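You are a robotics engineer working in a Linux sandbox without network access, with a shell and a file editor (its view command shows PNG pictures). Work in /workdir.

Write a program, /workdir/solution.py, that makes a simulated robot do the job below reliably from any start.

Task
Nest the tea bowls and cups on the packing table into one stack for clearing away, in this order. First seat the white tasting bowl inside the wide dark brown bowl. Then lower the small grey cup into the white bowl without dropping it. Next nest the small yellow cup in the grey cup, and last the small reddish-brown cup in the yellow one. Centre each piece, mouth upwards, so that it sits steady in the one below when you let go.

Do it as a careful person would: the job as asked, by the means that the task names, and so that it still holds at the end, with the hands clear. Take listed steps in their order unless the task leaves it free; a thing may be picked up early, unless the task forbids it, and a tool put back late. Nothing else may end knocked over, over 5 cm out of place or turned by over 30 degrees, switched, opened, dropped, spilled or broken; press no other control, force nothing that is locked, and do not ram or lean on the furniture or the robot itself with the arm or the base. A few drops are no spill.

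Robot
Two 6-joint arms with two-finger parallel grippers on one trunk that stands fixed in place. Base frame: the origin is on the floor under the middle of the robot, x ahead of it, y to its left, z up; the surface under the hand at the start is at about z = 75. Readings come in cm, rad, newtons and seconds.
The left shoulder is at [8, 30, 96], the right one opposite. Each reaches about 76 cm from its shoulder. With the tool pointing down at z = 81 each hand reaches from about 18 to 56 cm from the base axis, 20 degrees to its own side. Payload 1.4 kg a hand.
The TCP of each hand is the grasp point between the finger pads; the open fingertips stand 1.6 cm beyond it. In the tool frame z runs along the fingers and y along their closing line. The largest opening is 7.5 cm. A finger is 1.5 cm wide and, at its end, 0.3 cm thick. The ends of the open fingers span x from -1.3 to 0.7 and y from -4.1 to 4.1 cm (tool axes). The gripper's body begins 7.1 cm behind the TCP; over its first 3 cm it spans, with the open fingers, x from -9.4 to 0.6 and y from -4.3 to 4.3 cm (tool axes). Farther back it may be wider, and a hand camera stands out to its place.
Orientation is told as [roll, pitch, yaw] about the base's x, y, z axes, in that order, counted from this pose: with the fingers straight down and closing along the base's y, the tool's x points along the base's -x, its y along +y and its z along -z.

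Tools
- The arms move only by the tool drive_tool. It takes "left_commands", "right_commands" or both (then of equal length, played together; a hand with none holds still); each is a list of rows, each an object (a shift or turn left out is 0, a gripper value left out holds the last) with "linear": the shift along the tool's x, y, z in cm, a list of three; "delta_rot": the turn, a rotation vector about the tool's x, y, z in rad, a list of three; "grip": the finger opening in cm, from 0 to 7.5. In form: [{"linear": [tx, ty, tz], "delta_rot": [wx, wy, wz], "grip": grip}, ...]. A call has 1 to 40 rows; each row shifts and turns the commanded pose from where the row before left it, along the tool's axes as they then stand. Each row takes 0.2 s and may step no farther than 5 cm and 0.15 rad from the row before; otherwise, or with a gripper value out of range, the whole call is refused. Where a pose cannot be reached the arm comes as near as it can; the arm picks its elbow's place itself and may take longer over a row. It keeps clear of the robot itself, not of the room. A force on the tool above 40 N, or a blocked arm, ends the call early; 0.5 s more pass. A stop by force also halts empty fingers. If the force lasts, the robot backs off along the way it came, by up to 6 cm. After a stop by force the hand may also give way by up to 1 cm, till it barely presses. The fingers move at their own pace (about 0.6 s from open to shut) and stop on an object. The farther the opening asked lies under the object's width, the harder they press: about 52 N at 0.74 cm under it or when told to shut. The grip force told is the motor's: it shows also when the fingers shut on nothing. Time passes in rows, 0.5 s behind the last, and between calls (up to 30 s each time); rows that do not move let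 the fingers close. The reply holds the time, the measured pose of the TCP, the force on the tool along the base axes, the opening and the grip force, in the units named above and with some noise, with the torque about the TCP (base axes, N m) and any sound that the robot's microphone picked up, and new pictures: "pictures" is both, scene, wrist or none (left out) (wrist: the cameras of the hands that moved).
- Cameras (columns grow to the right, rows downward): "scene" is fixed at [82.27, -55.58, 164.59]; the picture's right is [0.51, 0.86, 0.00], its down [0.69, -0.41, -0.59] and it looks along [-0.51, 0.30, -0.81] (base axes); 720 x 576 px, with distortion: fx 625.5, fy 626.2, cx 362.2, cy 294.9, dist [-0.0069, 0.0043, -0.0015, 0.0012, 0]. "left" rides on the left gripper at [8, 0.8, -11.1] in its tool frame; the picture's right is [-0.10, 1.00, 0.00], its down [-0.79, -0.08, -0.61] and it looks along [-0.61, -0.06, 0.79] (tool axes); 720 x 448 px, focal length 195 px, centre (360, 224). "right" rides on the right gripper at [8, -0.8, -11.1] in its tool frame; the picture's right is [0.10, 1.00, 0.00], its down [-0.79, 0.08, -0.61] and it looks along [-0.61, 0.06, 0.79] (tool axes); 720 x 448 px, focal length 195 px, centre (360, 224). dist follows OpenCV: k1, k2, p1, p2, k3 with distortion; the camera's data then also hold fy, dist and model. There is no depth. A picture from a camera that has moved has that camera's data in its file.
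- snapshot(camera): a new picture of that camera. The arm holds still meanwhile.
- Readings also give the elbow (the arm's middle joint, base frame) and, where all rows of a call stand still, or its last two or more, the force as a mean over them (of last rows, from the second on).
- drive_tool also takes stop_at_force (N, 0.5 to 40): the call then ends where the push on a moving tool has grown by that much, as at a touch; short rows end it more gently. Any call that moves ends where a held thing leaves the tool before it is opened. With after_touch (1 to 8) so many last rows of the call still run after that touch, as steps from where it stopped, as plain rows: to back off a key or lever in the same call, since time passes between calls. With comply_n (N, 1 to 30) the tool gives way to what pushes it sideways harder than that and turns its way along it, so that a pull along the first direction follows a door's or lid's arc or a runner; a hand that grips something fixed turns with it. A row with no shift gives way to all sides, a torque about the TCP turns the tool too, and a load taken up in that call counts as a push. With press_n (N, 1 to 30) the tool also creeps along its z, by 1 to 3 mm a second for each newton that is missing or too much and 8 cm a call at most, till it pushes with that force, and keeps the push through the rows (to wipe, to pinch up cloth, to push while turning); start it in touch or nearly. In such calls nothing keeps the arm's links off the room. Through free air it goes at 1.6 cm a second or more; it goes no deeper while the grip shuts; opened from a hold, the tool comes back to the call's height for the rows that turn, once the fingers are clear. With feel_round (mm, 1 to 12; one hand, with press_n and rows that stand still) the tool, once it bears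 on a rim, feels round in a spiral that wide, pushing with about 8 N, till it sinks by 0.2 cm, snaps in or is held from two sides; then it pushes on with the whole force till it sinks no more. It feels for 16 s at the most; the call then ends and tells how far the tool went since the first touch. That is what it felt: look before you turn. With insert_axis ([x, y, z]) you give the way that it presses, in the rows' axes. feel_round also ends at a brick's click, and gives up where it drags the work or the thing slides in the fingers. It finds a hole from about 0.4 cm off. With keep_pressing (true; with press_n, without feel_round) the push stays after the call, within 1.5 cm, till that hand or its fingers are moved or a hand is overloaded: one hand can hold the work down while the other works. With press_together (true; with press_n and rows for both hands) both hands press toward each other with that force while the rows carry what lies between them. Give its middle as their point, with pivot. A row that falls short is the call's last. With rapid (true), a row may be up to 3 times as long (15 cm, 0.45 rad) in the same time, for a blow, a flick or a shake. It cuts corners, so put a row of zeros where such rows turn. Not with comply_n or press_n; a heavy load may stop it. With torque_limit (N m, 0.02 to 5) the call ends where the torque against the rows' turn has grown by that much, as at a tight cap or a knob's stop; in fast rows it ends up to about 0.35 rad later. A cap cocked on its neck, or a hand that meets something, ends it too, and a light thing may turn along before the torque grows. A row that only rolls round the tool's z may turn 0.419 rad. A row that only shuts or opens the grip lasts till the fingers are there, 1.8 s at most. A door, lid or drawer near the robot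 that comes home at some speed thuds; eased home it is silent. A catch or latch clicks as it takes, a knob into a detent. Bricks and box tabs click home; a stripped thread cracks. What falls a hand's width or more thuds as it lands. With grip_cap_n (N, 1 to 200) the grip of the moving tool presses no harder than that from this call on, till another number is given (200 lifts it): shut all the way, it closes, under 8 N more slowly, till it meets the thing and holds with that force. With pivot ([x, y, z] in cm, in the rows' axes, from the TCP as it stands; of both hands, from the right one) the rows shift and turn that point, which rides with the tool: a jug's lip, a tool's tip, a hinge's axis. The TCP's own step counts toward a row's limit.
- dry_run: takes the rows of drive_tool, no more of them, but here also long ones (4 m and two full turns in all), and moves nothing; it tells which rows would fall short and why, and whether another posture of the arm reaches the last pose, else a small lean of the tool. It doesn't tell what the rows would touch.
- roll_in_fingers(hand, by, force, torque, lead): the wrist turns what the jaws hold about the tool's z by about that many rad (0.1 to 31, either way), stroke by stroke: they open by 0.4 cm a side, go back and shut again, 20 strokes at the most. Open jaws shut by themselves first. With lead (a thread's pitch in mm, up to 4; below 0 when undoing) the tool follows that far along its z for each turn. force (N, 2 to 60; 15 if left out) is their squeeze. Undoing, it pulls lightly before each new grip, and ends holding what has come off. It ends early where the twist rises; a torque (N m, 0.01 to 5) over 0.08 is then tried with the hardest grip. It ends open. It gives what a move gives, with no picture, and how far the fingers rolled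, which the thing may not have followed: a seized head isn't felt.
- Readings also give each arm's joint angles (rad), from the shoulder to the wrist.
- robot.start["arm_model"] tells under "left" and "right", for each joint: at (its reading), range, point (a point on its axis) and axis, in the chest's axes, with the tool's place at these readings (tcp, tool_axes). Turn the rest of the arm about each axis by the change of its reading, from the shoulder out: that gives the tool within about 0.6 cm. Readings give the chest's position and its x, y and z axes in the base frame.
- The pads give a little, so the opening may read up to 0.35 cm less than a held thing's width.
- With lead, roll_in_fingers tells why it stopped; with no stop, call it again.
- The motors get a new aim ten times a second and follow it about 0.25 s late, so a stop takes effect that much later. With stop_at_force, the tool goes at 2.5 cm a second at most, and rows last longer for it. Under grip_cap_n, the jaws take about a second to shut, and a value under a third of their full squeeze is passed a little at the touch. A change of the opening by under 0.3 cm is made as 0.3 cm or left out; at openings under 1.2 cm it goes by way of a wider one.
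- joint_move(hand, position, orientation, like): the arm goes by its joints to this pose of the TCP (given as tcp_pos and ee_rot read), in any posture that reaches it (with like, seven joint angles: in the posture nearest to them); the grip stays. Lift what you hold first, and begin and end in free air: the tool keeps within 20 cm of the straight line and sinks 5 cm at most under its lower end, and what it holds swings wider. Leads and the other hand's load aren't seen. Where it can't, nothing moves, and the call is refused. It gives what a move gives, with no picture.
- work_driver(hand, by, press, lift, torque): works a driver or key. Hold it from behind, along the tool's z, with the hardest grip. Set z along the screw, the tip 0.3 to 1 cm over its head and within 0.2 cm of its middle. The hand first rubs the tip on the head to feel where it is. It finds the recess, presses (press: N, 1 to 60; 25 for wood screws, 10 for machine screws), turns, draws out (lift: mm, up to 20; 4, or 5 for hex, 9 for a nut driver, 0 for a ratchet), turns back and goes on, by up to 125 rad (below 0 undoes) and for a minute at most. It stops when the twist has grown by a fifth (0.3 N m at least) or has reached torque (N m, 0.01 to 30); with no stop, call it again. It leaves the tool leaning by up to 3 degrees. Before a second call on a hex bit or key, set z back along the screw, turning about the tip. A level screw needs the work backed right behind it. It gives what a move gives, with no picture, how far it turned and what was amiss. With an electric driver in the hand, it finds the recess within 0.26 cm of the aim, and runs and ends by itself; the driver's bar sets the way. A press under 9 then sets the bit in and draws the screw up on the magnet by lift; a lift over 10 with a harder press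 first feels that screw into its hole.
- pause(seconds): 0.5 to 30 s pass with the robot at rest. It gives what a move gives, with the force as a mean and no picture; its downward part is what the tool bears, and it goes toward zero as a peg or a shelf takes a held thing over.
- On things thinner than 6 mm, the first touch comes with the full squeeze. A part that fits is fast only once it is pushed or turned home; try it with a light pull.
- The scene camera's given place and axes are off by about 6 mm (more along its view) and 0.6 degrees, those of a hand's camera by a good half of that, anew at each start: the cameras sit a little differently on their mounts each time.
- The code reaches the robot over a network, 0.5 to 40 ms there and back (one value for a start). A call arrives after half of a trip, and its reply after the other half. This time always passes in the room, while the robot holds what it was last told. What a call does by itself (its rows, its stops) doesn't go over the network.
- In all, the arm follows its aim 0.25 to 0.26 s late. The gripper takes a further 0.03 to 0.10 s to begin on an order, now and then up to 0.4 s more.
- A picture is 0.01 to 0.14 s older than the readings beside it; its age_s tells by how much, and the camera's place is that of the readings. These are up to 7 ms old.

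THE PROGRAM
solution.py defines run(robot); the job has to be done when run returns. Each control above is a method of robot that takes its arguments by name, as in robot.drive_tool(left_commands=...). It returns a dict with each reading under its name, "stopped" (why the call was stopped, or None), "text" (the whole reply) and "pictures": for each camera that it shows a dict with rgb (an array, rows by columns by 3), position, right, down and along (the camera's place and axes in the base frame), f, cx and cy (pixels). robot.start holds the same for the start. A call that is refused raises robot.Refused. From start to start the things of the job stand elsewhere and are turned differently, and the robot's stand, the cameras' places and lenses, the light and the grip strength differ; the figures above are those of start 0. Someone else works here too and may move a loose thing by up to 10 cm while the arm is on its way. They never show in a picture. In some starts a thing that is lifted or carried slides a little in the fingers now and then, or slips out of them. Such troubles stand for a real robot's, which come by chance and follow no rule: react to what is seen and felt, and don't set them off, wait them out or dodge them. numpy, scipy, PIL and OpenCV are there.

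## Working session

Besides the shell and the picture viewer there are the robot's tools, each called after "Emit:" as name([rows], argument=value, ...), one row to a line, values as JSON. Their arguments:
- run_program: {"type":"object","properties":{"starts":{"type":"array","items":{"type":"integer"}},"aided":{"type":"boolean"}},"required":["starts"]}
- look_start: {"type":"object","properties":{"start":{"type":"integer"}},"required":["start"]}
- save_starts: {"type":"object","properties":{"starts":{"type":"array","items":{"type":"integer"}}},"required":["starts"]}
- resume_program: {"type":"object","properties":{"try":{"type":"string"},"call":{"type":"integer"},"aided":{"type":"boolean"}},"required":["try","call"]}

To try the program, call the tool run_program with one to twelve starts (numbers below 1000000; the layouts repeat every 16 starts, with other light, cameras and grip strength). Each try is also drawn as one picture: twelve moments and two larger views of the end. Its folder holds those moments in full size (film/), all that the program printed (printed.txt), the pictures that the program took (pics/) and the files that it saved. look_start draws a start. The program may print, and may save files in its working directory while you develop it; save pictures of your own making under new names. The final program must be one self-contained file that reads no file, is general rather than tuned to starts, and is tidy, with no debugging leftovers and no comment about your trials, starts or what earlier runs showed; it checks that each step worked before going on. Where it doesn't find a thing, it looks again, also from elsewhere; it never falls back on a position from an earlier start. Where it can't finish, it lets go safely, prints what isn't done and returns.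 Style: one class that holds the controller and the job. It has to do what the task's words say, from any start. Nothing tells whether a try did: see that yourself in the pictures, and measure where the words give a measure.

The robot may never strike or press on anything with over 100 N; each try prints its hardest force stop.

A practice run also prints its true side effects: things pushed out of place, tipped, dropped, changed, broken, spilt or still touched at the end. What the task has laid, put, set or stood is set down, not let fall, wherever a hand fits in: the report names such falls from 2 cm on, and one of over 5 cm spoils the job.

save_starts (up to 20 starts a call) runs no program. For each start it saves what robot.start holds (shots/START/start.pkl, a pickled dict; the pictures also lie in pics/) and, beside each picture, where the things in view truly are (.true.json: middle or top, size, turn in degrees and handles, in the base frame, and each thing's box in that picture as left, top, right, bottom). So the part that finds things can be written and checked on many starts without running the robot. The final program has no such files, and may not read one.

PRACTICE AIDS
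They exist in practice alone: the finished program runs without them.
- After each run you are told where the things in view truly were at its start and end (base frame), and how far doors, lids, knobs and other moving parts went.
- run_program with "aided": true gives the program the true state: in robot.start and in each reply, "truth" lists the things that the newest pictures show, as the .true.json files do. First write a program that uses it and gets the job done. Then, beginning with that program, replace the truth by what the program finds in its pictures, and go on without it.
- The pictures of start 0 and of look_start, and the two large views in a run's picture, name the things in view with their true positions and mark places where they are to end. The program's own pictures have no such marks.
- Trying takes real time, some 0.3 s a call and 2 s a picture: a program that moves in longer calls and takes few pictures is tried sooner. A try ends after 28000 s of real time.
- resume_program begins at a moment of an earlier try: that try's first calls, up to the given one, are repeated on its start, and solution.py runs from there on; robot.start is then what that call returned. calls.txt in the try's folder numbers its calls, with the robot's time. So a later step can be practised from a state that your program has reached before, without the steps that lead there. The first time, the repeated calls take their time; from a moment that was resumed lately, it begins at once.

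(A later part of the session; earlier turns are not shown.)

Emit:
run_program(starts=[111112,123010,234569,345670,456787,567892,678903,789018,135791,246812,357928,468133])

```text
start 111112: the program ran to its end; ended at 258 s after 131 calls; force stops 0; side effects: none; picture: runs/057_start111112/film.png
truly, at the start (base frame, cm): tasting bowl middle [43.4, -6.6, 77.3], turned 170.0 degrees; slop bowl middle [47.7, -37.1, 78.1], turned -87.0 degrees; tea cup middle [63.8, -20.6, 76.7], turned 90.0 degrees; tea cup middle [43.8, -50.5, 76.7], turned -140.0 degrees; tea cup middle [61.3, -44.9, 76.7], turned -176.0 degrees; display turntable plug middle [42.0, 49.0, 85.0], turned 90.0 degrees; display turntable cord middle [45.6, 44.8, 76.6]; tea cloth middle [46.9, 11.4, 75.1], its own corners [[53.0, -0.8, 75.1], [56.4, 20.6, 75.1], [41.4, 23.2, 75.1], [38.0, 1.8, 75.2]], 100% lying open; turntable plate middle [58.5, 37.0, 79.0], turned to -0.0 degrees (shut 0.0, open 360.0); display turntable middle [59.8, 37.0, 76.7], turned 90.0 degrees; teapot lid middle [57.5, -17.0, 81.0], turned 122.0 degrees; tea jar middle [61.7, -31.3, 78.3], turned 90.0 degrees; teapot middle [56.9, -17.7, 77.8], turned 52.0 degrees; rubber stamp middle [47.0, -65.0, 78.9], turned 90.0 degrees
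truly, at the end (base frame, cm): tasting bowl middle [47.4, -37.0, 77.9], turned 129.0 degrees; slop bowl middle [47.7, -37.1, 78.1], turned -87.0 degrees; tea cup middle [47.2, -36.9, 77.8], turned 71.0 degrees; tea cup middle [47.2, -36.9, 79.8], turned -120.0 degrees; tea cup middle [47.2, -36.9, 81.8], turned -171.0 degrees; display turntable plug middle [42.0, 49.0, 85.0], turned 90.0 degrees; display turntable cord middle [45.6, 44.8, 76.6]; teapot lid middle [57.5, -17.0, 81.0], turned 122.0 degrees; tea jar middle [61.7, -31.3, 78.3], turned 90.0 degrees; teapot middle [56.9, -17.7, 77.8], turned 52.0 degrees; tea cloth middle [46.9, 11.4, 75.1], its own corners [[53.0, -0.8, 75.1], [56.4, 20.6, 75.1], [41.4, 23.2, 75.1], [38.0, 1.8, 75.2]], 100% lying open; turntable plate middle [58.5, 37.0, 79.0], turned to -0.0 degrees (shut 0.0, open 360.0); display turntable middle [59.8, 37.0, 76.7], turned 90.0 degrees; cork stopper middle [69.1, -33.3, 81.6], turned 90.0 degrees; tea caddy middle [69.1, -33.3, 78.2], turned 90.0 degrees; rubber stamp middle [47.0, -65.0, 78.9], turned 90.0 degrees
truly, parts that move: turntable plate turns from 0 (shut) to 360 (open) degrees: -0 at the start, -0 to -0 on the way, -0 at the end; ink pad lid turns from 0 (shut) to 180 (open) degrees: 180 at the start, 180 to 180 on the way, 180 at the end; dial turns from 0 (shut) to 355 (open) degrees: 0 at the start, 0 to 0 on the way, 0 at the end
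The white bowl is 0.2 cm off centre, -0.1 cm above its seat and tilted by 0 degrees.
The grey cup is 0.1 cm off centre, +0.1 cm above its seat and tilted by 8 degrees.
The grey cup is 0.2 cm off centre, -0.1 cm above its seat and tilted by 2 degrees.
The yellow cup is 0.1 cm off centre, +0.0 cm above its seat and tilted by 2 degrees.
The reddish-brown cup is 0.1 cm off centre, +0.1 cm above its seat and tilted by 1 degrees.
The stack is complete.

start 123010: the program ran to its end; ended at 214 s after 112 calls; force stops 0; side effects: none; picture: runs/057_start123010/film.png
truly, at the start (base frame, cm): tasting bowl middle [39.0, -15.0, 77.3], turned 90.0 degrees; slop bowl middle [40.0, -36.0, 78.1], turned -156.0 degrees; tea cup middle [58.8, -20.6, 76.7], turned 90.0 degrees; tea cup middle [38.4, -52.8, 76.7], turned 106.0 degrees; tea cup middle [57.1, -46.3, 76.7], turned 29.0 degrees; display turntable plug middle [37.0, 49.0, 85.0], turned 90.0 degrees; display turntable cord middle [40.6, 44.8, 76.6]; turntable plate middle [53.5, 37.0, 79.0], turned to -0.0 degrees (shut 0.0, open 360.0); tea cloth middle [41.9, 11.4, 75.1], its own corners [[48.0, -0.8, 75.1], [51.4, 20.6, 75.1], [36.4, 23.2, 75.1], [33.0, 1.8, 75.2]], 100% lying open; display turntable middle [54.8, 37.0, 76.7], turned 90.0 degrees; teapot lid middle [52.5, -17.0, 81.0], turned 122.0 degrees; teapot middle [51.9, -17.7, 77.8], turned 52.0 degrees; tea jar middle [56.7, -31.3, 78.3], turned 90.0 degrees; cork stopper middle [64.1, -33.3, 81.6], turned 90.0 degrees; teapot lid middle [60.2, -10.9, 81.2], turned 162.0 degrees; worn gift box lid middle [60.7, 5.3, 82.0], turned 92.0 degrees
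truly, at the end (base frame, cm): tasting bowl middle [39.9, -36.1, 77.9], turned 57.0 degrees; slop bowl middle [40.0, -36.0, 78.1], turned -156.0 degrees; tea cup middle [39.8, -36.2, 77.8], turned 70.0 degrees; tea cup middle [39.8, -36.2, 79.7], turned 130.0 degrees; tea cup middle [39.8, -36.2, 81.7], turned 36.0 degrees; display turntable plug middle [37.0, 49.0, 85.0], turned 90.0 degrees; teapot lid middle [52.5, -17.0, 81.0], turned 122.0 degrees; tea jar middle [56.7, -31.3, 78.3], turned 90.0 degrees; teapot middle [51.9, -17.7, 77.8], turned 51.0 degrees; turntable plate middle [53.5, 37.0, 79.0], turned to -0.0 degrees (shut 0.0, open 360.0); tea cloth middle [41.9, 11.4, 75.1], its own corners [[48.0, -0.8, 75.1], [51.4, 20.6, 75.1], [36.4, 23.2, 75.1], [33.0, 1.8, 75.2]], 100% lying open; cork stopper middle [64.1, -33.3, 81.6], turned 90.0 degrees; display turntable middle [54.8, 37.0, 76.7], turned 90.0 degrees; tea caddy middle [64.1, -33.3, 78.2], turned 90.0 degrees; clay teapot lid middle [66.9, -26.2, 80.7], turned 90.0 degrees; teapot lid middle [60.2, -10.9, 81.2], turned 162.0 degrees
truly, parts that move: turntable plate turns from 0 (shut) to 360 (open) degrees: -0 at the start, -0 to -0 on the way, -0 at the end; ink pad lid turns from 0 (shut) to 180 (open) degrees: 180 at the start, 180 to 180 on the way, 180 at the end; dial turns from 0 (shut) to 355 (open) degrees: 0 at the start, 0 to 0 on the way, 0 at the end
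The white bowl is 0.3 cm off centre, +0.1 cm above its seat and tilted by 1 degrees.
The grey cup is 0.1 cm off centre, -0.1 cm above its seat and tilted by 1 degrees.
The yellow cup is 0.0 cm off centre, -0.0 cm above its seat and tilted by 2 degrees.
The reddish-brown cup is 0.2 cm off centre, +0.2 cm above its seat and tilted by 0 degrees.
The stack is complete.

start 234569: the program ran to its end; ended at 218 s after 111 calls; force stops 0; side effects: none; picture: runs/057_start234569/film.png
truly, at the start (base frame, cm): tasting bowl middle [38.4, -12.4, 77.3], turned 0.0 degrees; slop bowl middle [41.6, -39.7, 78.1], turned -1.0 degrees; tea cup middle [58.8, -20.6, 76.7], turned 90.0 degrees; tea cup middle [41.0, -54.5, 76.7], turned 53.0 degrees; tea cup middle [56.2, -45.1, 76.7], turned 13.0 degrees; display turntable plug middle [37.0, 49.0, 85.0], turned 90.0 degrees; display turntable cord middle [40.6, 44.8, 76.6]; turntable plate middle [53.5, 37.0, 79.0], turned to -0.0 degrees (shut 0.0, open 360.0); tea cloth middle [41.9, 11.4, 75.1], its own corners [[48.0, -0.8, 75.1], [51.4, 20.6, 75.1], [36.4, 23.2, 75.1], [33.0, 1.8, 75.2]], 100% lying open; display turntable middle [54.8, 37.0, 76.7], turned 90.0 degrees; teapot lid middle [52.5, -17.0, 81.0], turned 122.0 degrees; teapot middle [51.9, -17.7, 77.8], turned 52.0 degrees; tea jar middle [56.7, -31.3, 78.3], turned 90.0 degrees; cork stopper middle [64.1, -33.3, 81.6], turned 90.0 degrees; tea caddy middle [64.1, -33.3, 78.2], turned 90.0 degrees; rubber stamp middle [42.0, -65.0, 78.9], turned 90.0 degrees
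truly, at the end (base frame, cm): tasting bowl middle [41.6, -39.5, 77.9], turned -42.0 degrees; slop bowl middle [41.6, -39.7, 78.1], turned -1.0 degrees; tea cup middle [41.4, -39.6, 77.8], turned 66.0 degrees; tea cup middle [41.5, -39.5, 79.8], turned 73.0 degrees; tea cup middle [41.4, -39.6, 81.8], turned 2.0 degrees; display turntable plug middle [37.0, 49.0, 85.0], turned 90.0 degrees; teapot lid middle [52.5, -17.0, 81.0], turned 122.0 degrees; tea jar middle [56.7, -31.3, 78.3], turned 90.0 degrees; teapot middle [51.9, -17.7, 77.8], turned 51.0 degrees; turntable plate middle [53.5, 37.0, 79.0], turned to -0.0 degrees (shut 0.0, open 360.0); tea cloth middle [41.9, 11.4, 75.1], its own corners [[48.0, -0.8, 75.1], [51.4, 20.6, 75.1], [36.4, 23.2, 75.1], [33.0, 1.8, 75.2]], 100% lying open; cork stopper middle [64.1, -33.3, 81.6], turned 90.0 degrees; display turntable middle [54.8, 37.0, 76.7], turned 90.0 degrees; tea caddy middle [64.1, -33.3, 78.2], turned 90.0 degrees; clay teapot lid middle [66.9, -26.2, 80.7], turned 90.0 degrees; teapot lid middle [60.2, -10.9, 81.2], turned 162.0 degrees
truly, parts that move: turntable plate turns from 0 (shut) to 360 (open) degrees: -0 at the start, -0 to -0 on the way, -0 at the end; ink pad lid turns from 0 (shut) to 180 (open) degrees: 180 at the start, 180 to 180 on the way, 180 at the end; dial turns from 0 (shut) to 355 (open) degrees: 0 at the start, 0 to 0 on the way, 0 at the end
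The white bowl is 0.2 cm off centre, -0.0 cm above its seat and tilted by 0 degrees.
The grey cup is 0.2 cm off centre, -0.1 cm above its seat and tilted by 1 degrees.
The yellow cup is 0.1 cm off centre, +0.1 cm above its seat and tilted by 2 degrees.
The reddish-brown cup is 0.3 cm off centre, +0.2 cm above its seat and tilted by 1 degrees.
The stack is complete.

start 345670: the program ran to its end; ended at 219 s after 107 calls; force stops 0; side effects: none; picture: runs/057_start345670/film.png
truly, at the start (base frame, cm): tasting bowl middle [38.0, -14.4, 77.3], turned 76.0 degrees; slop bowl middle [38.9, -40.9, 78.1], turned 85.0 degrees; tea cup middle [58.8, -20.6, 76.7], turned 90.0 degrees; tea cup middle [44.3, -54.7, 76.7], turned 107.0 degrees; tea cup middle [56.4, -43.7, 76.7], turned -139.0 degrees; display turntable plug middle [37.0, 49.0, 85.0], turned 90.0 degrees; display turntable cord middle [40.6, 44.8, 76.6]; turntable plate middle [53.5, 37.0, 79.0], turned to -0.0 degrees (shut 0.0, open 360.0); tea cloth middle [41.9, 11.4, 75.1], its own corners [[48.0, -0.8, 75.1], [51.4, 20.6, 75.1], [36.4, 23.2, 75.1], [33.0, 1.8, 75.2]], 100% lying open; display turntable middle [54.8, 37.0, 76.7], turned 90.0 degrees; teapot lid middle [52.5, -17.0, 81.0], turned 122.0 degrees; teapot middle [51.9, -17.7, 77.8], turned 52.0 degrees; tea jar middle [56.7, -31.3, 78.3], turned 90.0 degrees; turntable key middle [63.0, 37.0, 77.5], slid to -0.0 (shut 0.0, open 0.2); cork stopper middle [64.1, -33.3, 81.6], turned 90.0 degrees; teapot lid middle [60.2, -10.9, 81.2], turned 162.0 degrees
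truly, at the end (base frame, cm): tasting bowl middle [38.7, -40.7, 77.9], turned 31.0 degrees; slop bowl middle [38.9, -40.9, 78.1], turned 85.0 degrees; tea cup middle [38.6, -40.6, 77.8], turned 62.0 degrees; tea cup middle [38.6, -40.6, 79.7], turned 122.0 degrees; tea cup middle [38.6, -40.6, 81.7], turned -143.0 degrees; display turntable plug middle [37.0, 49.0, 85.0], turned 90.0 degrees; teapot lid middle [52.5, -17.0, 81.0], turned 122.0 degrees; display turntable cord middle [40.6, 44.8, 76.6]; tea jar middle [56.7, -31.3, 78.3], turned 90.0 degrees; teapot middle [51.9, -17.7, 77.8], turned 52.0 degrees; turntable plate middle [53.5, 37.0, 79.0], turned to -0.0 degrees (shut 0.0, open 360.0); tea cloth middle [41.9, 11.4, 75.1], its own corners [[48.0, -0.8, 75.1], [51.4, 20.6, 75.1], [36.4, 23.2, 75.1], [33.0, 1.8, 75.2]], 100% lying open; display turntable middle [54.8, 37.0, 76.7], turned 90.0 degrees; cork stopper middle [64.1, -33.3, 81.6], turned 90.0 degrees; tea caddy middle [64.1, -33.3, 78.2], turned 90.0 degrees; teapot lid middle [60.2, -10.9, 81.2], turned 162.0 degrees
truly, parts that move: turntable plate turns from 0 (shut) to 360 (open) degrees: -0 at the start, -0 to -0 on the way, -0 at the end; turntable key slides from 0 (shut) to 2 (open) mm: -0 at the start, -0 to -0 on the way, -0 at the end; ink pad lid turns from 0 (shut) to 180 (open) degrees: 180 at the start, 180 to 180 on the way, 180 at the end; dial turns from 0 (shut) to 355 (open) degrees: 0 at the start, 0 to 0 on the way, 0 at the end
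The white bowl is 0.2 cm off centre, +0.0 cm above its seat and tilted by 0 degrees.
The grey cup is 0.3 cm off centre, -0.1 cm above its seat and tilted by 1 degrees.
The yellow cup is 0.1 cm off centre, +0.0 cm above its seat and tilted by 3 degrees.
The reddish-brown cup is 0.1 cm off centre, +0.1 cm above its seat and tilted by 2 degrees.
The stack is complete.

start 456787: the program ran to its end; ended at 196 s after 95 calls; force stops 0; side effects: none; picture: runs/057_start456787/film.png
truly, at the start (base frame, cm): tasting bowl middle [39.0, -15.0, 77.3], turned 90.0 degrees; slop bowl middle [39.0, -39.3, 78.1], turned 172.0 degrees; tea cup middle [58.8, -20.6, 76.7], turned 90.0 degrees; tea cup middle [39.3, -55.1, 76.7], turned -149.0 degrees; tea cup middle [54.5, -42.5, 76.7], turned 85.0 degrees; display turntable plug middle [37.0, 49.0, 85.0], turned 90.0 degrees; display turntable cord middle [40.6, 44.7, 76.6]; turntable plate middle [53.5, 37.0, 79.0], turned to -0.0 degrees (shut 0.0, open 360.0); tea cloth middle [41.9, 11.3, 75.1], its own corners [[48.0, -0.9, 75.1], [51.4, 20.6, 75.1], [36.4, 23.2, 75.1], [33.0, 1.8, 75.2]], 100% lying open; display turntable middle [54.8, 37.0, 76.7], turned 90.0 degrees; teapot lid middle [52.5, -17.0, 81.0], turned 122.0 degrees; teapot middle [51.9, -17.7, 77.8], turned 52.0 degrees; tea jar middle [56.7, -31.3, 78.3], turned 90.0 degrees; cork stopper middle [64.1, -33.3, 81.6], turned 90.0 degrees; teapot lid middle [60.2, -11.0, 81.2], turned 162.0 degrees; worn gift box lid middle [60.7, 5.2, 82.0], turned 92.0 degrees
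truly, at the end (base frame, cm): tasting bowl middle [39.2, -39.3, 77.9], turned 49.0 degrees; slop bowl middle [39.0, -39.3, 78.1], turned 172.0 degrees; tea cup middle [39.3, -39.4, 77.8], turned 65.0 degrees; tea cup middle [39.3, -39.4, 79.8], turned -127.0 degrees; tea cup middle [39.2, -39.4, 81.7], turned 84.0 degrees; display turntable plug middle [37.0, 49.0, 85.0], turned 90.0 degrees; teapot lid middle [52.5, -17.0, 81.0], turned 122.0 degrees; display turntable cord middle [40.6, 44.7, 76.6]; tea jar middle [56.7, -31.3, 78.3], turned 90.0 degrees; teapot middle [51.9, -17.7, 77.8], turned 51.0 degrees; turntable plate middle [53.5, 37.0, 79.0], turned to -0.0 degrees (shut 0.0, open 360.0); tea cloth middle [41.9, 11.3, 75.1], its own corners [[48.0, -0.9, 75.1], [51.4, 20.6, 75.1], [36.4, 23.2, 75.1], [33.0, 1.8, 75.2]], 100% lying open; cork stopper middle [64.1, -33.3, 81.6], turned 90.0 degrees; display turntable middle [54.8, 37.0, 76.7], turned 90.0 degrees; tea caddy middle [64.1, -33.3, 78.2], turned 90.0 degrees; clay teapot lid middle [66.9, -26.3, 80.7], turned 90.0 degrees
truly, parts that move: turntable plate turns from 0 (shut) to 360 (open) degrees: -0 at the start, -0 to -0 on the way, -0 at the end; ink pad lid turns from 0 (shut) to 180 (open) degrees: 180 at the start, 180 to 180 on the way, 180 at the end; dial turns from 0 (shut) to 355 (open) degrees: 0 at the start, 0 to 0 on the way, 0 at the end
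The white bowl is 0.1 cm off centre, +0.0 cm above its seat and tilted by 0 degrees.
The grey cup is 0.2 cm off centre, -0.1 cm above its seat and tilted by 1 degrees.
The yellow cup is 0.1 cm off centre, +0.1 cm above its seat and tilted by 4 degrees.
The reddish-brown cup is 0.2 cm off centre, +0.1 cm above its seat and tilted by 1 degrees.
The stack is complete.

start 567892: the program ran to its end; ended at 208 s after 107 calls; force stops 0; side effects: none; picture: runs/057_start567892/film.png
truly, at the start (base frame, cm): tasting bowl middle [38.2, -14.4, 77.3], turned 26.0 degrees; slop bowl middle [39.0, -38.8, 78.1], turned -3.0 degrees; tea cup middle [58.8, -25.6, 76.7], turned 90.0 degrees; tea cup middle [39.7, -55.8, 76.7], turned 152.0 degrees; tea cup middle [55.5, -49.5, 76.7], turned -55.0 degrees; display turntable plug middle [37.0, 44.0, 85.0], turned 90.0 degrees; display turntable cord middle [40.6, 39.7, 76.6]; turntable plate middle [53.5, 32.0, 79.0], turned to -0.0 degrees (shut 0.0, open 360.0); display turntable middle [54.8, 32.0, 76.7], turned 90.0 degrees; tea jar middle [56.7, -36.3, 78.3], turned 90.0 degrees; tea cloth middle [41.9, 6.3, 75.1], its own corners [[48.0, -5.9, 75.1], [51.4, 15.6, 75.1], [36.4, 18.2, 75.1], [33.0, -3.2, 75.2]], 100% lying open; teapot lid middle [52.5, -22.0, 81.0], turned 122.0 degrees; teapot middle [51.9, -22.7, 77.8], turned 52.0 degrees; rubber stamp middle [42.0, -70.0, 78.9], turned 90.0 degrees; kettle base plug middle [37.0, 66.0, 85.0], turned 90.0 degrees; cork stopper middle [64.1, -38.3, 81.6], turned 90.0 degrees
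truly, at the end (base frame, cm): tasting bowl middle [39.2, -38.7, 77.9], turned -4.0 degrees; slop bowl middle [39.0, -38.8, 78.1], turned -3.0 degrees; tea cup middle [39.2, -38.7, 77.8], turned 68.0 degrees; tea cup middle [39.3, -38.6, 79.8], turned 175.0 degrees; tea cup middle [39.2, -38.7, 81.9], turned -48.0 degrees; display turntable plug middle [37.0, 44.0, 85.0], turned 90.0 degrees; teapot lid middle [52.5, -22.0, 81.0], turned 122.0 degrees; display turntable cord middle [40.6, 39.7, 76.6]; teapot middle [51.9, -22.7, 77.8], turned 51.0 degrees; tea jar middle [56.7, -36.3, 78.3], turned 90.0 degrees; turntable plate middle [53.5, 32.0, 79.0], turned to -0.0 degrees (shut 0.0, open 360.0); display turntable middle [54.8, 32.0, 76.7], turned 90.0 degrees; cork stopper middle [64.1, -38.3, 81.6], turned 90.0 degrees; teapot lid middle [60.2, -16.0, 81.2], turned 162.0 degrees; tea caddy middle [64.1, -38.3, 78.2], turned 90.0 degrees; teapot middle [59.2, -16.0, 77.9], turned 2.0 degrees
truly, parts that move: turntable plate turns from 0 (shut) to 360 (open) degrees: -0 at the start, -0 to -0 on the way, -0 at the end; ink pad lid turns from 0 (shut) to 180 (open) degrees: 180 at the start, 180 to 180 on the way, 180 at the end; dial turns from 0 (shut) to 355 (open) degrees: 0 at the start, 0 to 0 on the way, 0 at the end
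The white bowl is 0.1 cm off centre, -0.1 cm above its seat and tilted by 1 degrees.
The grey cup is 0.2 cm off centre, -0.1 cm above its seat and tilted by 1 degrees.
The yellow cup is 0.2 cm off centre, +0.1 cm above its seat and tilted by 5 degrees.
The reddish-brown cup is 0.2 cm off centre, +0.2 cm above its seat and tilted by 2 degrees.
The stack is complete.

start 678903: the program ran to its end; ended at 241 s after 121 calls; force stops 0; side effects: none; picture: runs/057_start678903/film.png
truly, at the start (base frame, cm): tasting bowl middle [38.9, -9.4, 77.3], turned -84.0 degrees; slop bowl middle [39.3, -37.2, 78.1], turned 45.0 degrees; tea cup middle [58.8, -20.6, 76.7], turned 90.0 degrees; tea cup middle [46.0, -54.1, 76.7], turned -169.0 degrees; tea cup middle [57.0, -43.7, 76.7], turned -100.0 degrees; display turntable plug middle [37.0, 49.0, 85.0], turned 90.0 degrees; display turntable cord middle [40.6, 44.7, 76.6]; turntable plate middle [53.5, 37.0, 79.0], turned to -0.0 degrees (shut 0.0, open 360.0); tea cloth middle [41.9, 11.3, 75.1], its own corners [[48.0, -0.9, 75.1], [51.4, 20.6, 75.1], [36.4, 23.2, 75.1], [33.0, 1.8, 75.2]], 100% lying open; teapot lid middle [52.5, -17.0, 81.0], turned 122.0 degrees; tea jar middle [56.7, -31.3, 78.3], turned 90.0 degrees; display turntable middle [54.8, 37.0, 76.7], turned 90.0 degrees; teapot middle [51.9, -17.7, 77.8], turned 52.0 degrees; cork stopper middle [64.1, -33.3, 81.6], turned 90.0 degrees; tea caddy middle [64.1, -33.3, 78.2], turned 90.0 degrees; rubber stamp middle [42.0, -65.0, 78.9], turned 90.0 degrees
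truly, at the end (base frame, cm): tasting bowl middle [39.3, -37.3, 77.9], turned -122.0 degrees; slop bowl middle [39.3, -37.2, 78.1], turned 45.0 degrees; tea cup middle [39.5, -37.3, 77.8], turned 69.0 degrees; tea cup middle [39.5, -37.3, 79.8], turned -151.0 degrees; tea cup middle [39.5, -37.4, 81.8], turned -97.0 degrees; display turntable plug middle [37.0, 49.0, 85.0], turned 90.0 degrees; teapot lid middle [52.5, -17.0, 81.0], turned 122.0 degrees; display turntable cord middle [40.6, 44.7, 76.6]; tea jar middle [56.7, -31.3, 78.3], turned 90.0 degrees; teapot middle [51.9, -17.7, 77.8], turned 52.0 degrees; turntable plate middle [53.5, 37.0, 79.0], turned to -0.0 degrees (shut 0.0, open 360.0); tea cloth middle [41.9, 11.3, 75.1], its own corners [[48.0, -0.9, 75.1], [51.4, 20.6, 75.1], [36.4, 23.2, 75.1], [33.0, 1.8, 75.2]], 100% lying open; cork stopper middle [64.1, -33.3, 81.6], turned 90.0 degrees; display turntable middle [54.8, 37.0, 76.7], turned 90.0 degrees; tea caddy middle [64.1, -33.3, 78.2], turned 90.0 degrees; clay teapot lid middle [66.9, -26.3, 80.7], turned 90.0 degrees
truly, parts that move: turntable plate turns from 0 (shut) to 360 (open) degrees: -0 at the start, -0 to -0 on the way, -0 at the end; ink pad lid turns from 0 (shut) to 180 (open) degrees: 180 at the start, 180 to 180 on the way, 180 at the end; dial turns from 0 (shut) to 355 (open) degrees: 0 at the start, 0 to 0 on the way, 0 at the end
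The white bowl is 0.1 cm off centre, -0.1 cm above its seat and tilted by 0 degrees.
The grey cup is 0.1 cm off centre, -0.0 cm above its seat and tilted by 0 degrees.
The yellow cup is 0.0 cm off centre, +0.0 cm above its seat and tilted by 2 degrees.
The reddish-brown cup is 0.2 cm off centre, +0.1 cm above its seat and tilted by 1 degrees.
The stack is complete.

start 789018: the program ran to its end; ended at 257 s after 132 calls; force stops 0; side effects: none; picture: runs/057_start789018/film.png
truly, at the start (base frame, cm): tasting bowl middle [39.0, -15.0, 77.3], turned 90.0 degrees; slop bowl middle [40.7, -36.3, 78.1], turned 83.0 degrees; tea cup middle [58.8, -20.6, 76.7], turned 90.0 degrees; tea cup middle [43.8, -52.3, 76.7], turned -25.0 degrees; tea cup middle [56.9, -42.4, 76.7], turned -27.0 degrees; tea cloth middle [41.9, 11.3, 75.1], its own corners [[48.0, -0.9, 75.1], [51.4, 20.6, 75.1], [36.4, 23.2, 75.1], [33.0, 1.8, 75.2]], 100% lying open; teapot lid middle [52.5, -17.0, 81.0], turned 122.0 degrees; tea jar middle [56.7, -31.3, 78.3], turned 90.0 degrees; teapot middle [51.9, -17.7, 77.8], turned 52.0 degrees; worn gift box lid middle [60.7, 5.2, 82.0], turned 92.0 degrees; cork stopper middle [64.1, -33.3, 81.6], turned 90.0 degrees; rubber stamp middle [42.0, -65.0, 78.9], turned 90.0 degrees; teapot lid middle [60.2, -11.0, 81.2], turned 162.0 degrees; tea caddy middle [64.1, -33.3, 78.2], turned 90.0 degrees; teapot middle [59.2, -11.0, 77.9], turned 2.0 degrees; worn gift box middle [60.7, 5.2, 78.9], turned 92.0 degrees
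truly, at the end (base frame, cm): tasting bowl middle [40.6, -36.1, 77.9], turned 58.0 degrees; slop bowl middle [40.7, -36.3, 78.1], turned 83.0 degrees; tea cup middle [40.7, -36.1, 77.8], turned 87.0 degrees; tea cup middle [40.8, -36.1, 79.8], turned 29.0 degrees; tea cup middle [40.5, -36.1, 81.8], turned 6.0 degrees; teapot lid middle [52.5, -17.0, 81.0], turned 122.0 degrees; tea jar middle [56.7, -31.3, 78.3], turned 90.0 degrees; teapot middle [51.9, -17.7, 77.8], turned 52.0 degrees; tea cloth middle [41.9, 11.3, 75.1], its own corners [[48.0, -0.9, 75.1], [51.4, 20.6, 75.1], [36.4, 23.2, 75.1], [33.0, 1.8, 75.2]], 100% lying open; cork stopper middle [64.1, -33.3, 81.6], turned 90.0 degrees; tea caddy middle [64.1, -33.3, 78.2], turned 90.0 degrees; clay teapot lid middle [66.9, -26.3, 80.7], turned 90.0 degrees; teapot lid middle [60.2, -11.0, 81.2], turned 162.0 degrees; clay teapot middle [65.9, -26.0, 77.7], turned -16.0 degrees; worn gift box lid middle [60.7, 5.2, 82.0], turned 92.0 degrees; teapot middle [59.2, -11.0, 77.9], turned 2.0 degrees
truly, parts that move: ink pad lid turns from 0 (shut) to 180 (open) degrees: 180 at the start, 180 to 180 on the way, 180 at the end; dial turns from 0 (shut) to 355 (open) degrees: 0 at the start, 0 to 0 on the way, 0 at the end; tea scale tare button slides from 0 (shut) to 2 (open) mm: -0 at the start, -0 to -0 on the way, -0 at the end
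The white bowl is 0.2 cm off centre, +0.0 cm above its seat and tilted by 0 degrees.
The grey cup is 0.1 cm off centre, -0.1 cm above its seat and tilted by 1 degrees.
The yellow cup is 0.0 cm off centre, +0.1 cm above its seat and tilted by 1 degrees.
The reddish-brown cup is 0.1 cm off centre, +0.0 cm above its seat and tilted by 9 degrees.
The reddish-brown cup is 0.2 cm off centre, +0.1 cm above its seat and tilted by 1 degrees.
The stack is complete.

start 135791: the program ran to its end; ended at 195 s after 98 calls; force stops 0; side effects: none; picture: runs/057_start135791/film.png
truly, at the start (base frame, cm): tasting bowl middle [39.0, -15.0, 77.3], turned 90.0 degrees; slop bowl middle [41.9, -34.7, 78.1], turned 92.0 degrees; tea cup middle [58.8, -20.6, 76.7], turned 90.0 degrees; tea cup middle [42.1, -50.3, 76.7], turned 109.0 degrees; tea cup middle [56.9, -42.9, 76.7], turned 125.0 degrees; display turntable plug middle [37.0, 49.0, 85.0], turned 90.0 degrees; display turntable cord middle [40.6, 44.7, 76.6]; turntable plate middle [53.5, 37.0, 79.0], turned to -0.0 degrees (shut 0.0, open 360.0); tea cloth middle [41.9, 11.3, 75.1], its own corners [[48.0, -0.9, 75.1], [51.4, 20.6, 75.1], [36.4, 23.2, 75.1], [33.0, 1.8, 75.2]], 100% lying open; tea jar middle [56.7, -31.3, 78.3], turned 90.0 degrees; display turntable middle [54.8, 37.0, 76.7], turned 90.0 degrees; rubber stamp middle [42.0, -65.0, 78.9], turned 90.0 degrees; teapot lid middle [52.5, -17.0, 81.0], turned 122.0 degrees; cork stopper middle [64.1, -33.3, 81.6], turned 90.0 degrees; teapot middle [51.9, -17.7, 77.8], turned 52.0 degrees; old order slip middle [56.0, -57.5, 75.0], its own corners [[59.6, -64.6, 75.0], [61.4, -51.7, 75.0], [52.4, -50.4, 75.0], [50.6, -63.3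, 75.0]], 100% lying open
truly, at the end (base frame, cm): tasting bowl middle [41.9, -34.5, 77.9], turned 58.0 degrees; slop bowl middle [41.9, -34.7, 78.1], turned 92.0 degrees; tea cup middle [42.0, -34.5, 77.8], turned 72.0 degrees; tea cup middle [42.0, -34.4, 79.7], turned 132.0 degrees; tea cup middle [42.0, -34.4, 81.6], turned 133.0 degrees; display turntable plug middle [37.0, 49.0, 85.0], turned 90.0 degrees; teapot lid middle [52.5, -17.0, 81.0], turned 122.0 degrees; tea jar middle [56.7, -31.3, 78.3], turned 90.0 degrees; teapot middle [51.9, -17.7, 77.8], turned 51.0 degrees; turntable plate middle [53.5, 37.0, 79.0], turned to -0.0 degrees (shut 0.0, open 360.0); tea cloth middle [41.9, 11.3, 75.1], its own corners [[48.0, -0.9, 75.1], [51.4, 20.6, 75.1], [36.4, 23.2, 75.1], [33.0, 1.8, 75.2]], 100% lying open; cork stopper middle [64.1, -33.3, 81.6], turned 90.0 degrees; display turntable middle [54.8, 37.0, 76.7], turned 90.0 degrees; tea caddy middle [64.1, -33.3, 78.2], turned 90.0 degrees; clay teapot lid middle [66.9, -26.3, 80.7], turned 90.0 degrees; teapot lid middle [60.2, -11.0, 81.2], turned 162.0 degrees
truly, parts that move: turntable plate turns from 0 (shut) to 360 (open) degrees: -0 at the start, -0 to -0 on the way, -0 at the end; ink pad lid turns from 0 (shut) to 180 (open) degrees: 180 at the start, 180 to 180 on the way, 180 at the end; dial turns from 0 (shut) to 355 (open) degrees: 0 at the start, 0 to 0 on the way, 0 at the end
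The white bowl is 0.3 cm off centre, -0.0 cm above its seat and tilted by 1 degrees.
The grey cup is 0.3 cm off centre, -0.1 cm above its seat and tilted by 1 degrees.
The yellow cup is 0.1 cm off centre, +0.0 cm above its seat and tilted by 3 degrees.
The reddish-brown cup is 0.1 cm off centre, -0.0 cm above its seat and tilted by 2 degrees.
The stack is complete.

start 246812: the program ran to its end; ended at 195 s after 100 calls; force stops 0; side effects: none; picture: runs/057_start246812/film.png
truly, at the start (base frame, cm): tasting bowl middle [39.2, -13.9, 77.3], turned 95.0 degrees; slop bowl middle [38.6, -42.5, 78.1], turned 159.0 degrees; tea cup middle [58.8, -25.6, 76.7], turned 90.0 degrees; tea cup middle [40.1, -56.4, 76.7], turned -2.0 degrees; tea cup middle [55.9, -48.1, 76.7], turned 68.0 degrees; display turntable plug middle [37.0, 44.0, 85.0], turned 90.0 degrees; display turntable cord middle [40.6, 39.8, 76.6]; turntable plate middle [53.5, 32.0, 79.0], turned to -0.0 degrees (shut 0.0, open 360.0); display turntable middle [54.8, 32.0, 76.7], turned 90.0 degrees; teapot lid middle [52.5, -22.0, 81.0], turned 122.0 degrees; teapot middle [51.9, -22.7, 77.8], turned 52.0 degrees; tea cloth middle [41.9, 6.4, 75.1], its own corners [[48.0, -5.8, 75.1], [51.4, 15.6, 75.1], [36.4, 18.2, 75.1], [33.0, -3.2, 75.2]], 100% lying open; tea jar middle [56.7, -36.3, 78.3], turned 90.0 degrees; kettle base plug middle [37.0, 66.0, 85.0], turned 90.0 degrees; teapot lid middle [60.2, -15.9, 81.2], turned 162.0 degrees; teapot middle [59.2, -16.0, 77.9], turned 3.0 degrees
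truly, at the end (base frame, cm): tasting bowl middle [38.6, -42.5, 77.9], turned 46.0 degrees; slop bowl middle [38.6, -42.5, 78.1], turned 159.0 degrees; tea cup middle [38.4, -42.5, 77.8], turned 62.0 degrees; tea cup middle [38.4, -42.5, 79.8], turned 13.0 degrees; tea cup middle [38.5, -42.5, 81.8], turned 66.0 degrees; display turntable plug middle [37.0, 44.0, 85.0], turned 90.0 degrees; teapot lid middle [52.5, -22.0, 81.0], turned 122.0 degrees; display turntable cord middle [40.6, 39.8, 76.6]; teapot middle [51.9, -22.7, 77.8], turned 51.0 degrees; tea jar middle [56.7, -36.3, 78.3], turned 90.0 degrees; turntable plate middle [53.5, 32.0, 79.0], turned to -0.0 degrees (shut 0.0, open 360.0); display turntable middle [54.8, 32.0, 76.7], turned 90.0 degrees; cork stopper middle [64.1, -38.3, 81.6], turned 90.0 degrees; teapot lid middle [60.2, -15.9, 81.2], turned 162.0 degrees; teapot middle [59.2, -16.0, 77.9], turned 3.0 degrees; tea caddy middle [64.1, -38.3, 78.2], turned 90.0 degrees
truly, parts that move: turntable plate turns from 0 (shut) to 360 (open) degrees: -0 at the start, -0 to -0 on the way, -0 at the end; ink pad lid turns from 0 (shut) to 180 (open) degrees: 180 at the start, 180 to 180 on the way, 180 at the end; dial turns from 0 (shut) to 355 (open) degrees: 0 at the start, 0 to 0 on the way, 0 at the end
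The white bowl is 0.1 cm off centre, -0.1 cm above its seat and tilted by 1 degrees.
The grey cup is 0.1 cm off centre, -0.1 cm above its seat and tilted by 2 degrees.
The yellow cup is 0.0 cm off centre, +0.1 cm above its seat and tilted by 1 degrees.
The reddish-brown cup is 0.2 cm off centre, +0.2 cm above its seat and tilted by 1 degrees.
The stack is complete.

start 357928: the program ran to its end; ended at 191 s after 96 calls; force stops 0; side effects: none; picture: runs/057_start357928/film.png
truly, at the start (base frame, cm): tasting bowl middle [43.4, -6.6, 77.3], turned 170.0 degrees; slop bowl middle [47.7, -37.1, 78.1], turned -87.0 degrees; tea cup middle [63.8, -20.6, 76.7], turned 90.0 degrees; tea cup middle [43.8, -50.5, 76.7], turned -140.0 degrees; tea cup middle [61.3, -44.9, 76.7], turned -176.0 degrees; display turntable plug middle [42.0, 49.0, 85.0], turned 90.0 degrees; display turntable cord middle [45.6, 44.7, 76.6]; tea cloth middle [46.9, 11.3, 75.1], its own corners [[53.0, -0.9, 75.1], [56.4, 20.6, 75.1], [41.4, 23.2, 75.1], [38.0, 1.8, 75.2]], 100% lying open; turntable plate middle [58.5, 37.0, 79.0], turned to -0.0 degrees (shut 0.0, open 360.0); display turntable middle [59.8, 37.0, 76.7], turned 90.0 degrees; rubber stamp middle [47.0, -65.0, 78.9], turned 90.0 degrees; tea jar middle [61.7, -31.3, 78.3], turned 90.0 degrees; teapot lid middle [57.5, -17.0, 81.0], turned 122.0 degrees; teapot middle [56.9, -17.7, 77.8], turned 52.0 degrees; old order slip middle [61.0, -57.5, 75.0], its own corners [[64.6, -64.6, 75.0], [66.4, -51.7, 75.0], [57.4, -50.4, 75.0], [55.6, -63.3, 75.0]], 100% lying open; cork stopper middle [69.1, -33.3, 81.6], turned 90.0 degrees
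truly, at the end (base frame, cm): tasting bowl middle [47.5, -37.0, 77.9], turned 129.0 degrees; slop bowl middle [47.7, -37.1, 78.1], turned -87.0 degrees; tea cup middle [47.7, -37.1, 77.8], turned 73.0 degrees; tea cup middle [47.7, -37.1, 79.8], turned -121.0 degrees; tea cup middle [47.7, -37.1, 81.9], turned -170.0 degrees; display turntable plug middle [42.0, 49.0, 85.0], turned 90.0 degrees; display turntable cord middle [45.6, 44.7, 76.6]; teapot lid middle [57.4, -17.0, 81.0], turned 122.0 degrees; tea jar middle [61.7, -31.3, 78.3], turned 90.0 degrees; teapot middle [56.9, -17.7, 77.8], turned 51.0 degrees; tea cloth middle [46.9, 11.3, 75.1], its own corners [[53.0, -0.9, 75.1], [56.4, 20.6, 75.1], [41.4, 23.2, 75.1], [38.0, 1.8, 75.2]], 100% lying open; turntable plate middle [58.5, 37.0, 79.0], turned to -0.0 degrees (shut 0.0, open 360.0); display turntable middle [59.8, 37.0, 76.7], turned 90.0 degrees; cork stopper middle [69.1, -33.3, 81.6], turned 90.0 degrees; tea caddy middle [69.1, -33.3, 78.2], turned 90.0 degrees; rubber stamp middle [47.0, -65.0, 78.9], turned 90.0 degrees
truly, parts that move: turntable plate turns from 0 (shut) to 360 (open) degrees: -0 at the start, -0 to -0 on the way, -0 at the end; ink pad lid turns from 0 (shut) to 180 (open) degrees: 180 at the start, 180 to 180 on the way, 180 at the end; dial turns from 0 (shut) to 355 (open) degrees: 0 at the start, 0 to 0 on the way, 0 at the end
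The white bowl is 0.2 cm off centre, -0.2 cm above its seat and tilted by 0 degrees.
The grey cup is 0.2 cm off centre, -0.1 cm above its seat and tilted by 2 degrees.
The yellow cup is 0.0 cm off centre, +0.1 cm above its seat and tilted by 3 degrees.
The reddish-brown cup is 0.2 cm off centre, +0.2 cm above its seat and tilted by 1 degrees.
The stack is complete.

start 468133: the program ran to its end; ended at 207 s after 106 calls; force stops 0; side effects: none; picture: runs/057_start468133/film.png
truly, at the start (base frame, cm): tasting bowl middle [38.0, -17.4, 77.3], turned 177.0 degrees; slop bowl middle [40.1, -34.2, 78.1], turned -178.0 degrees; tea cup middle [58.8, -20.6, 76.7], turned 90.0 degrees; tea cup middle [40.4, -51.3, 76.7], turned -65.0 degrees; tea cup middle [52.7, -45.7, 76.7], turned -159.0 degrees; display turntable plug middle [37.0, 49.0, 85.0], turned 90.0 degrees; display turntable cord middle [40.6, 44.8, 76.6]; turntable plate middle [53.5, 37.0, 79.0], turned to -0.0 degrees (shut 0.0, open 360.0); tea cloth middle [41.9, 11.4, 75.1], its own corners [[48.0, -0.8, 75.1], [51.4, 20.6, 75.1], [36.4, 23.2, 75.1], [33.0, 1.8, 75.2]], 100% lying open; display turntable middle [54.8, 37.0, 76.7], turned 90.0 degrees; teapot lid middle [52.5, -17.0, 81.0], turned 122.0 degrees; tea jar middle [56.7, -31.3, 78.3], turned 90.0 degrees; teapot middle [51.9, -17.7, 77.8], turned 52.0 degrees; rubber stamp middle [42.0, -65.0, 78.9], turned 90.0 degrees; worn gift box lid middle [60.7, 5.3, 82.0], turned 92.0 degrees; cork stopper middle [64.1, -33.3, 81.6], turned 90.0 degrees
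truly, at the end (base frame, cm): tasting bowl middle [39.8, -34.3, 77.9], turned 150.0 degrees; slop bowl middle [40.1, -34.2, 78.1], turned -178.0 degrees; tea cup middle [40.0, -34.3, 77.8], turned 74.0 degrees; tea cup middle [40.0, -34.3, 79.7], turned -46.0 degrees; tea cup middle [40.0, -34.3, 81.7], turned -152.0 degrees; display turntable plug middle [37.0, 49.0, 85.0], turned 90.0 degrees; teapot lid middle [52.5, -17.0, 81.0], turned 122.0 degrees; display turntable cord middle [40.6, 44.8, 76.6]; tea jar middle [56.7, -31.3, 78.3], turned 90.0 degrees; teapot middle [51.9, -17.7, 77.8], turned 51.0 degrees; turntable plate middle [53.5, 37.0, 79.0], turned to -0.0 degrees (shut 0.0, open 360.0); tea cloth middle [41.9, 11.4, 75.1], its own corners [[48.0, -0.8, 75.1], [51.4, 20.6, 75.1], [36.4, 23.2, 75.1], [33.0, 1.8, 75.2]], 100% lying open; display turntable middle [54.8, 37.0, 76.7], turned 90.0 degrees; cork stopper middle [64.1, -33.3, 81.6], turned 90.0 degrees; tea caddy middle [64.1, -33.3, 78.2], turned 90.0 degrees; clay teapot lid middle [66.9, -26.2, 80.7], turned 90.0 degrees
truly, parts that move: turntable plate turns from 0 (shut) to 360 (open) degrees: -0 at the start, -0 to -0 on the way, -0 at the end; ink pad lid turns from 0 (shut) to 180 (open) degrees: 180 at the start, 180 to 180 on the way, 180 at the end
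The white bowl is 0.3 cm off centre, -0.1 cm above its seat and tilted by 0 degrees.
The grey cup is 0.3 cm off centre, -0.1 cm above its seat and tilted by 1 degrees.
The yellow cup is 0.0 cm off centre, +0.0 cm above its seat and tilted by 1 degrees.
The reddish-brown cup is 0.1 cm off centre, +0.2 cm above its seat and tilted by 1 degrees.
The stack is complete.
```

```bash
cd /workdir; cmp solution.py dev/main.py && cmp solution.py runs/057_start468133/solution.py && echo "solution.py is the tested file"; awk 'length>100' solution.py | wc -l; grep -nE "open\(|pickle|truth|TRACE|import " solution.py
python - <<'E'
import cv2,glob,numpy as np
rows=[]
for s in ('111112','789018','678903'):
    fs=sorted(glob.glob(f'runs/057_start{s}/film/*.png'))
    print(s,[f.split('/')[-1] for f in fs])
    last=sorted(glob.glob(f'runs/057_start{s}/pics/*_right.png'))[-1]
    a=cv2.resize(cv2.imread(last)[60:290,245:475],(400,400),interpolation=cv2.INTER_CUBIC)
    b=cv2.imread(fs[-1])
    rows.append(np.hstack([a,b]))
cv2.imwrite('tmp/end.png',np.vstack(rows))
E
```

```text
solution.py is the tested file
0
8:from types import SimpleNamespace
10:import cv2
11:import numpy as np
12:from scipy.optimize import minimize
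13:from scipy.spatial.transform import Rotation
111112 ['00_0s.png', '01_20s.png', '02_34s.png', '03_52s.png', '04_71s.png', '05_95s.png', '06_108s.png', '07_135s.png', '08_163s.png', '09_195s.png', '10_219s.png', '11_258s.png']
789018 ['00_0s.png', '01_21s.png', '02_34s.png', '03_52s.png', '04_74s.png', '05_94s.png', '06_106s.png', '07_133s.png', '08_159s.png', '09_194s.png', '10_218s.png', '11_257s.png']
678903 ['00_0s.png', '01_21s.png', '02_37s.png', '03_57s.png', '04_75s.png', '05_93s.png', '06_106s.png', '07_134s.png', '08_151s.png', '09_183s.png', '10_206s.png', '11_241s.png']
```

View /workdir/tmp/end.png

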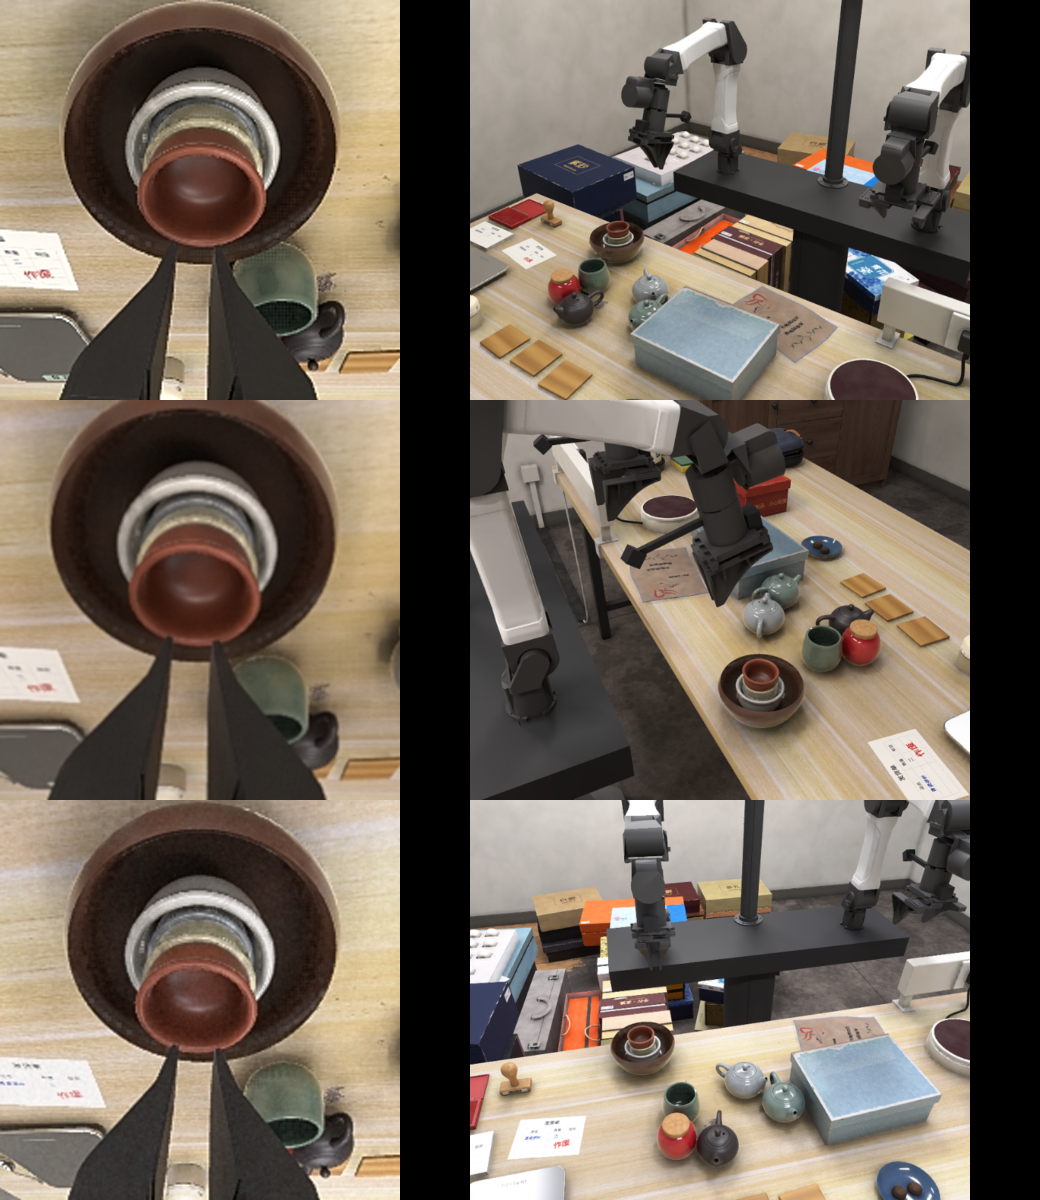

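View /workdir/runs/057_start678903/film.png

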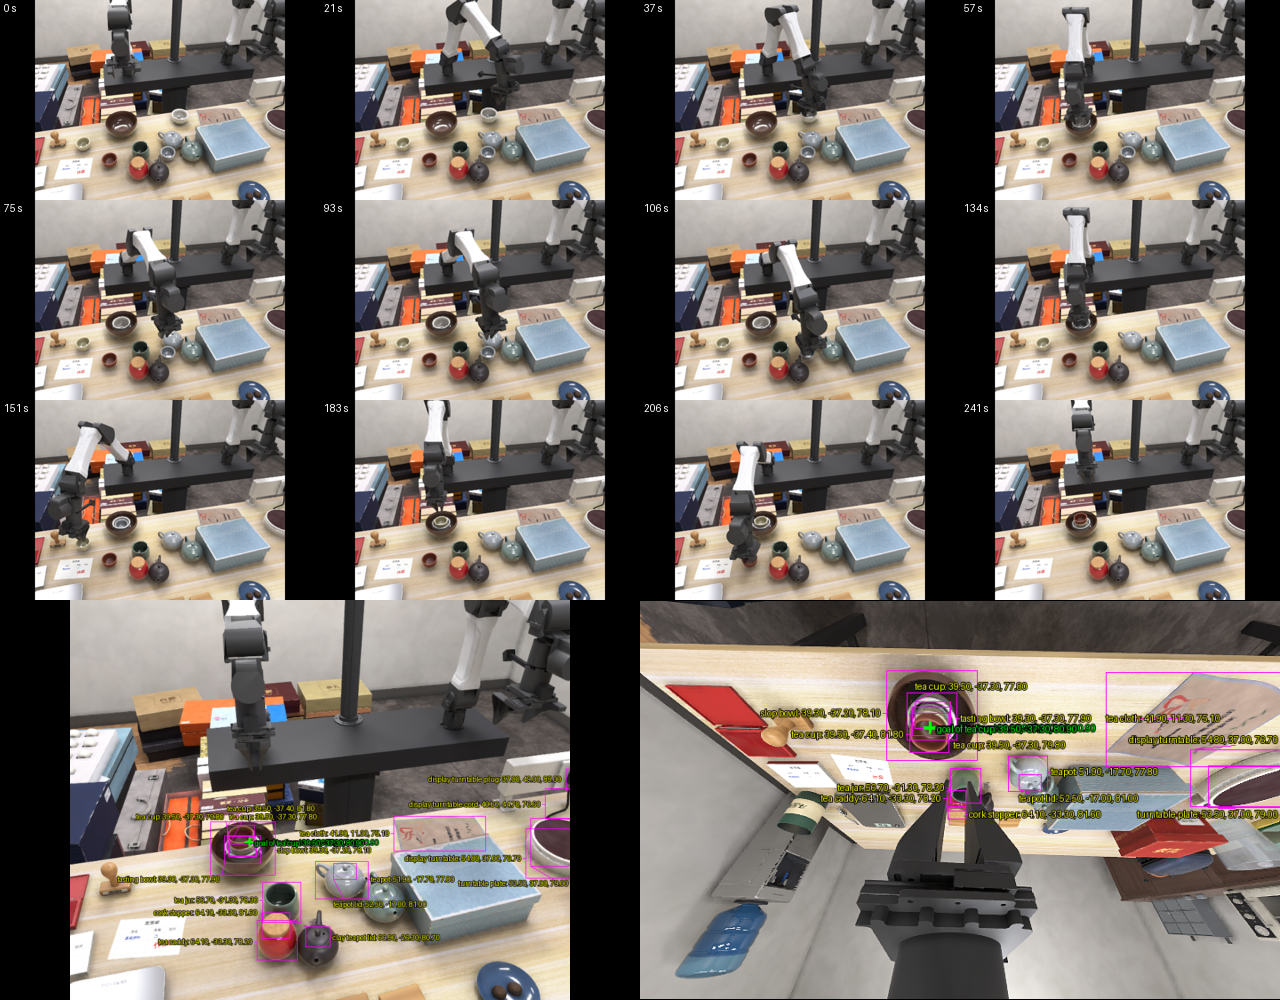

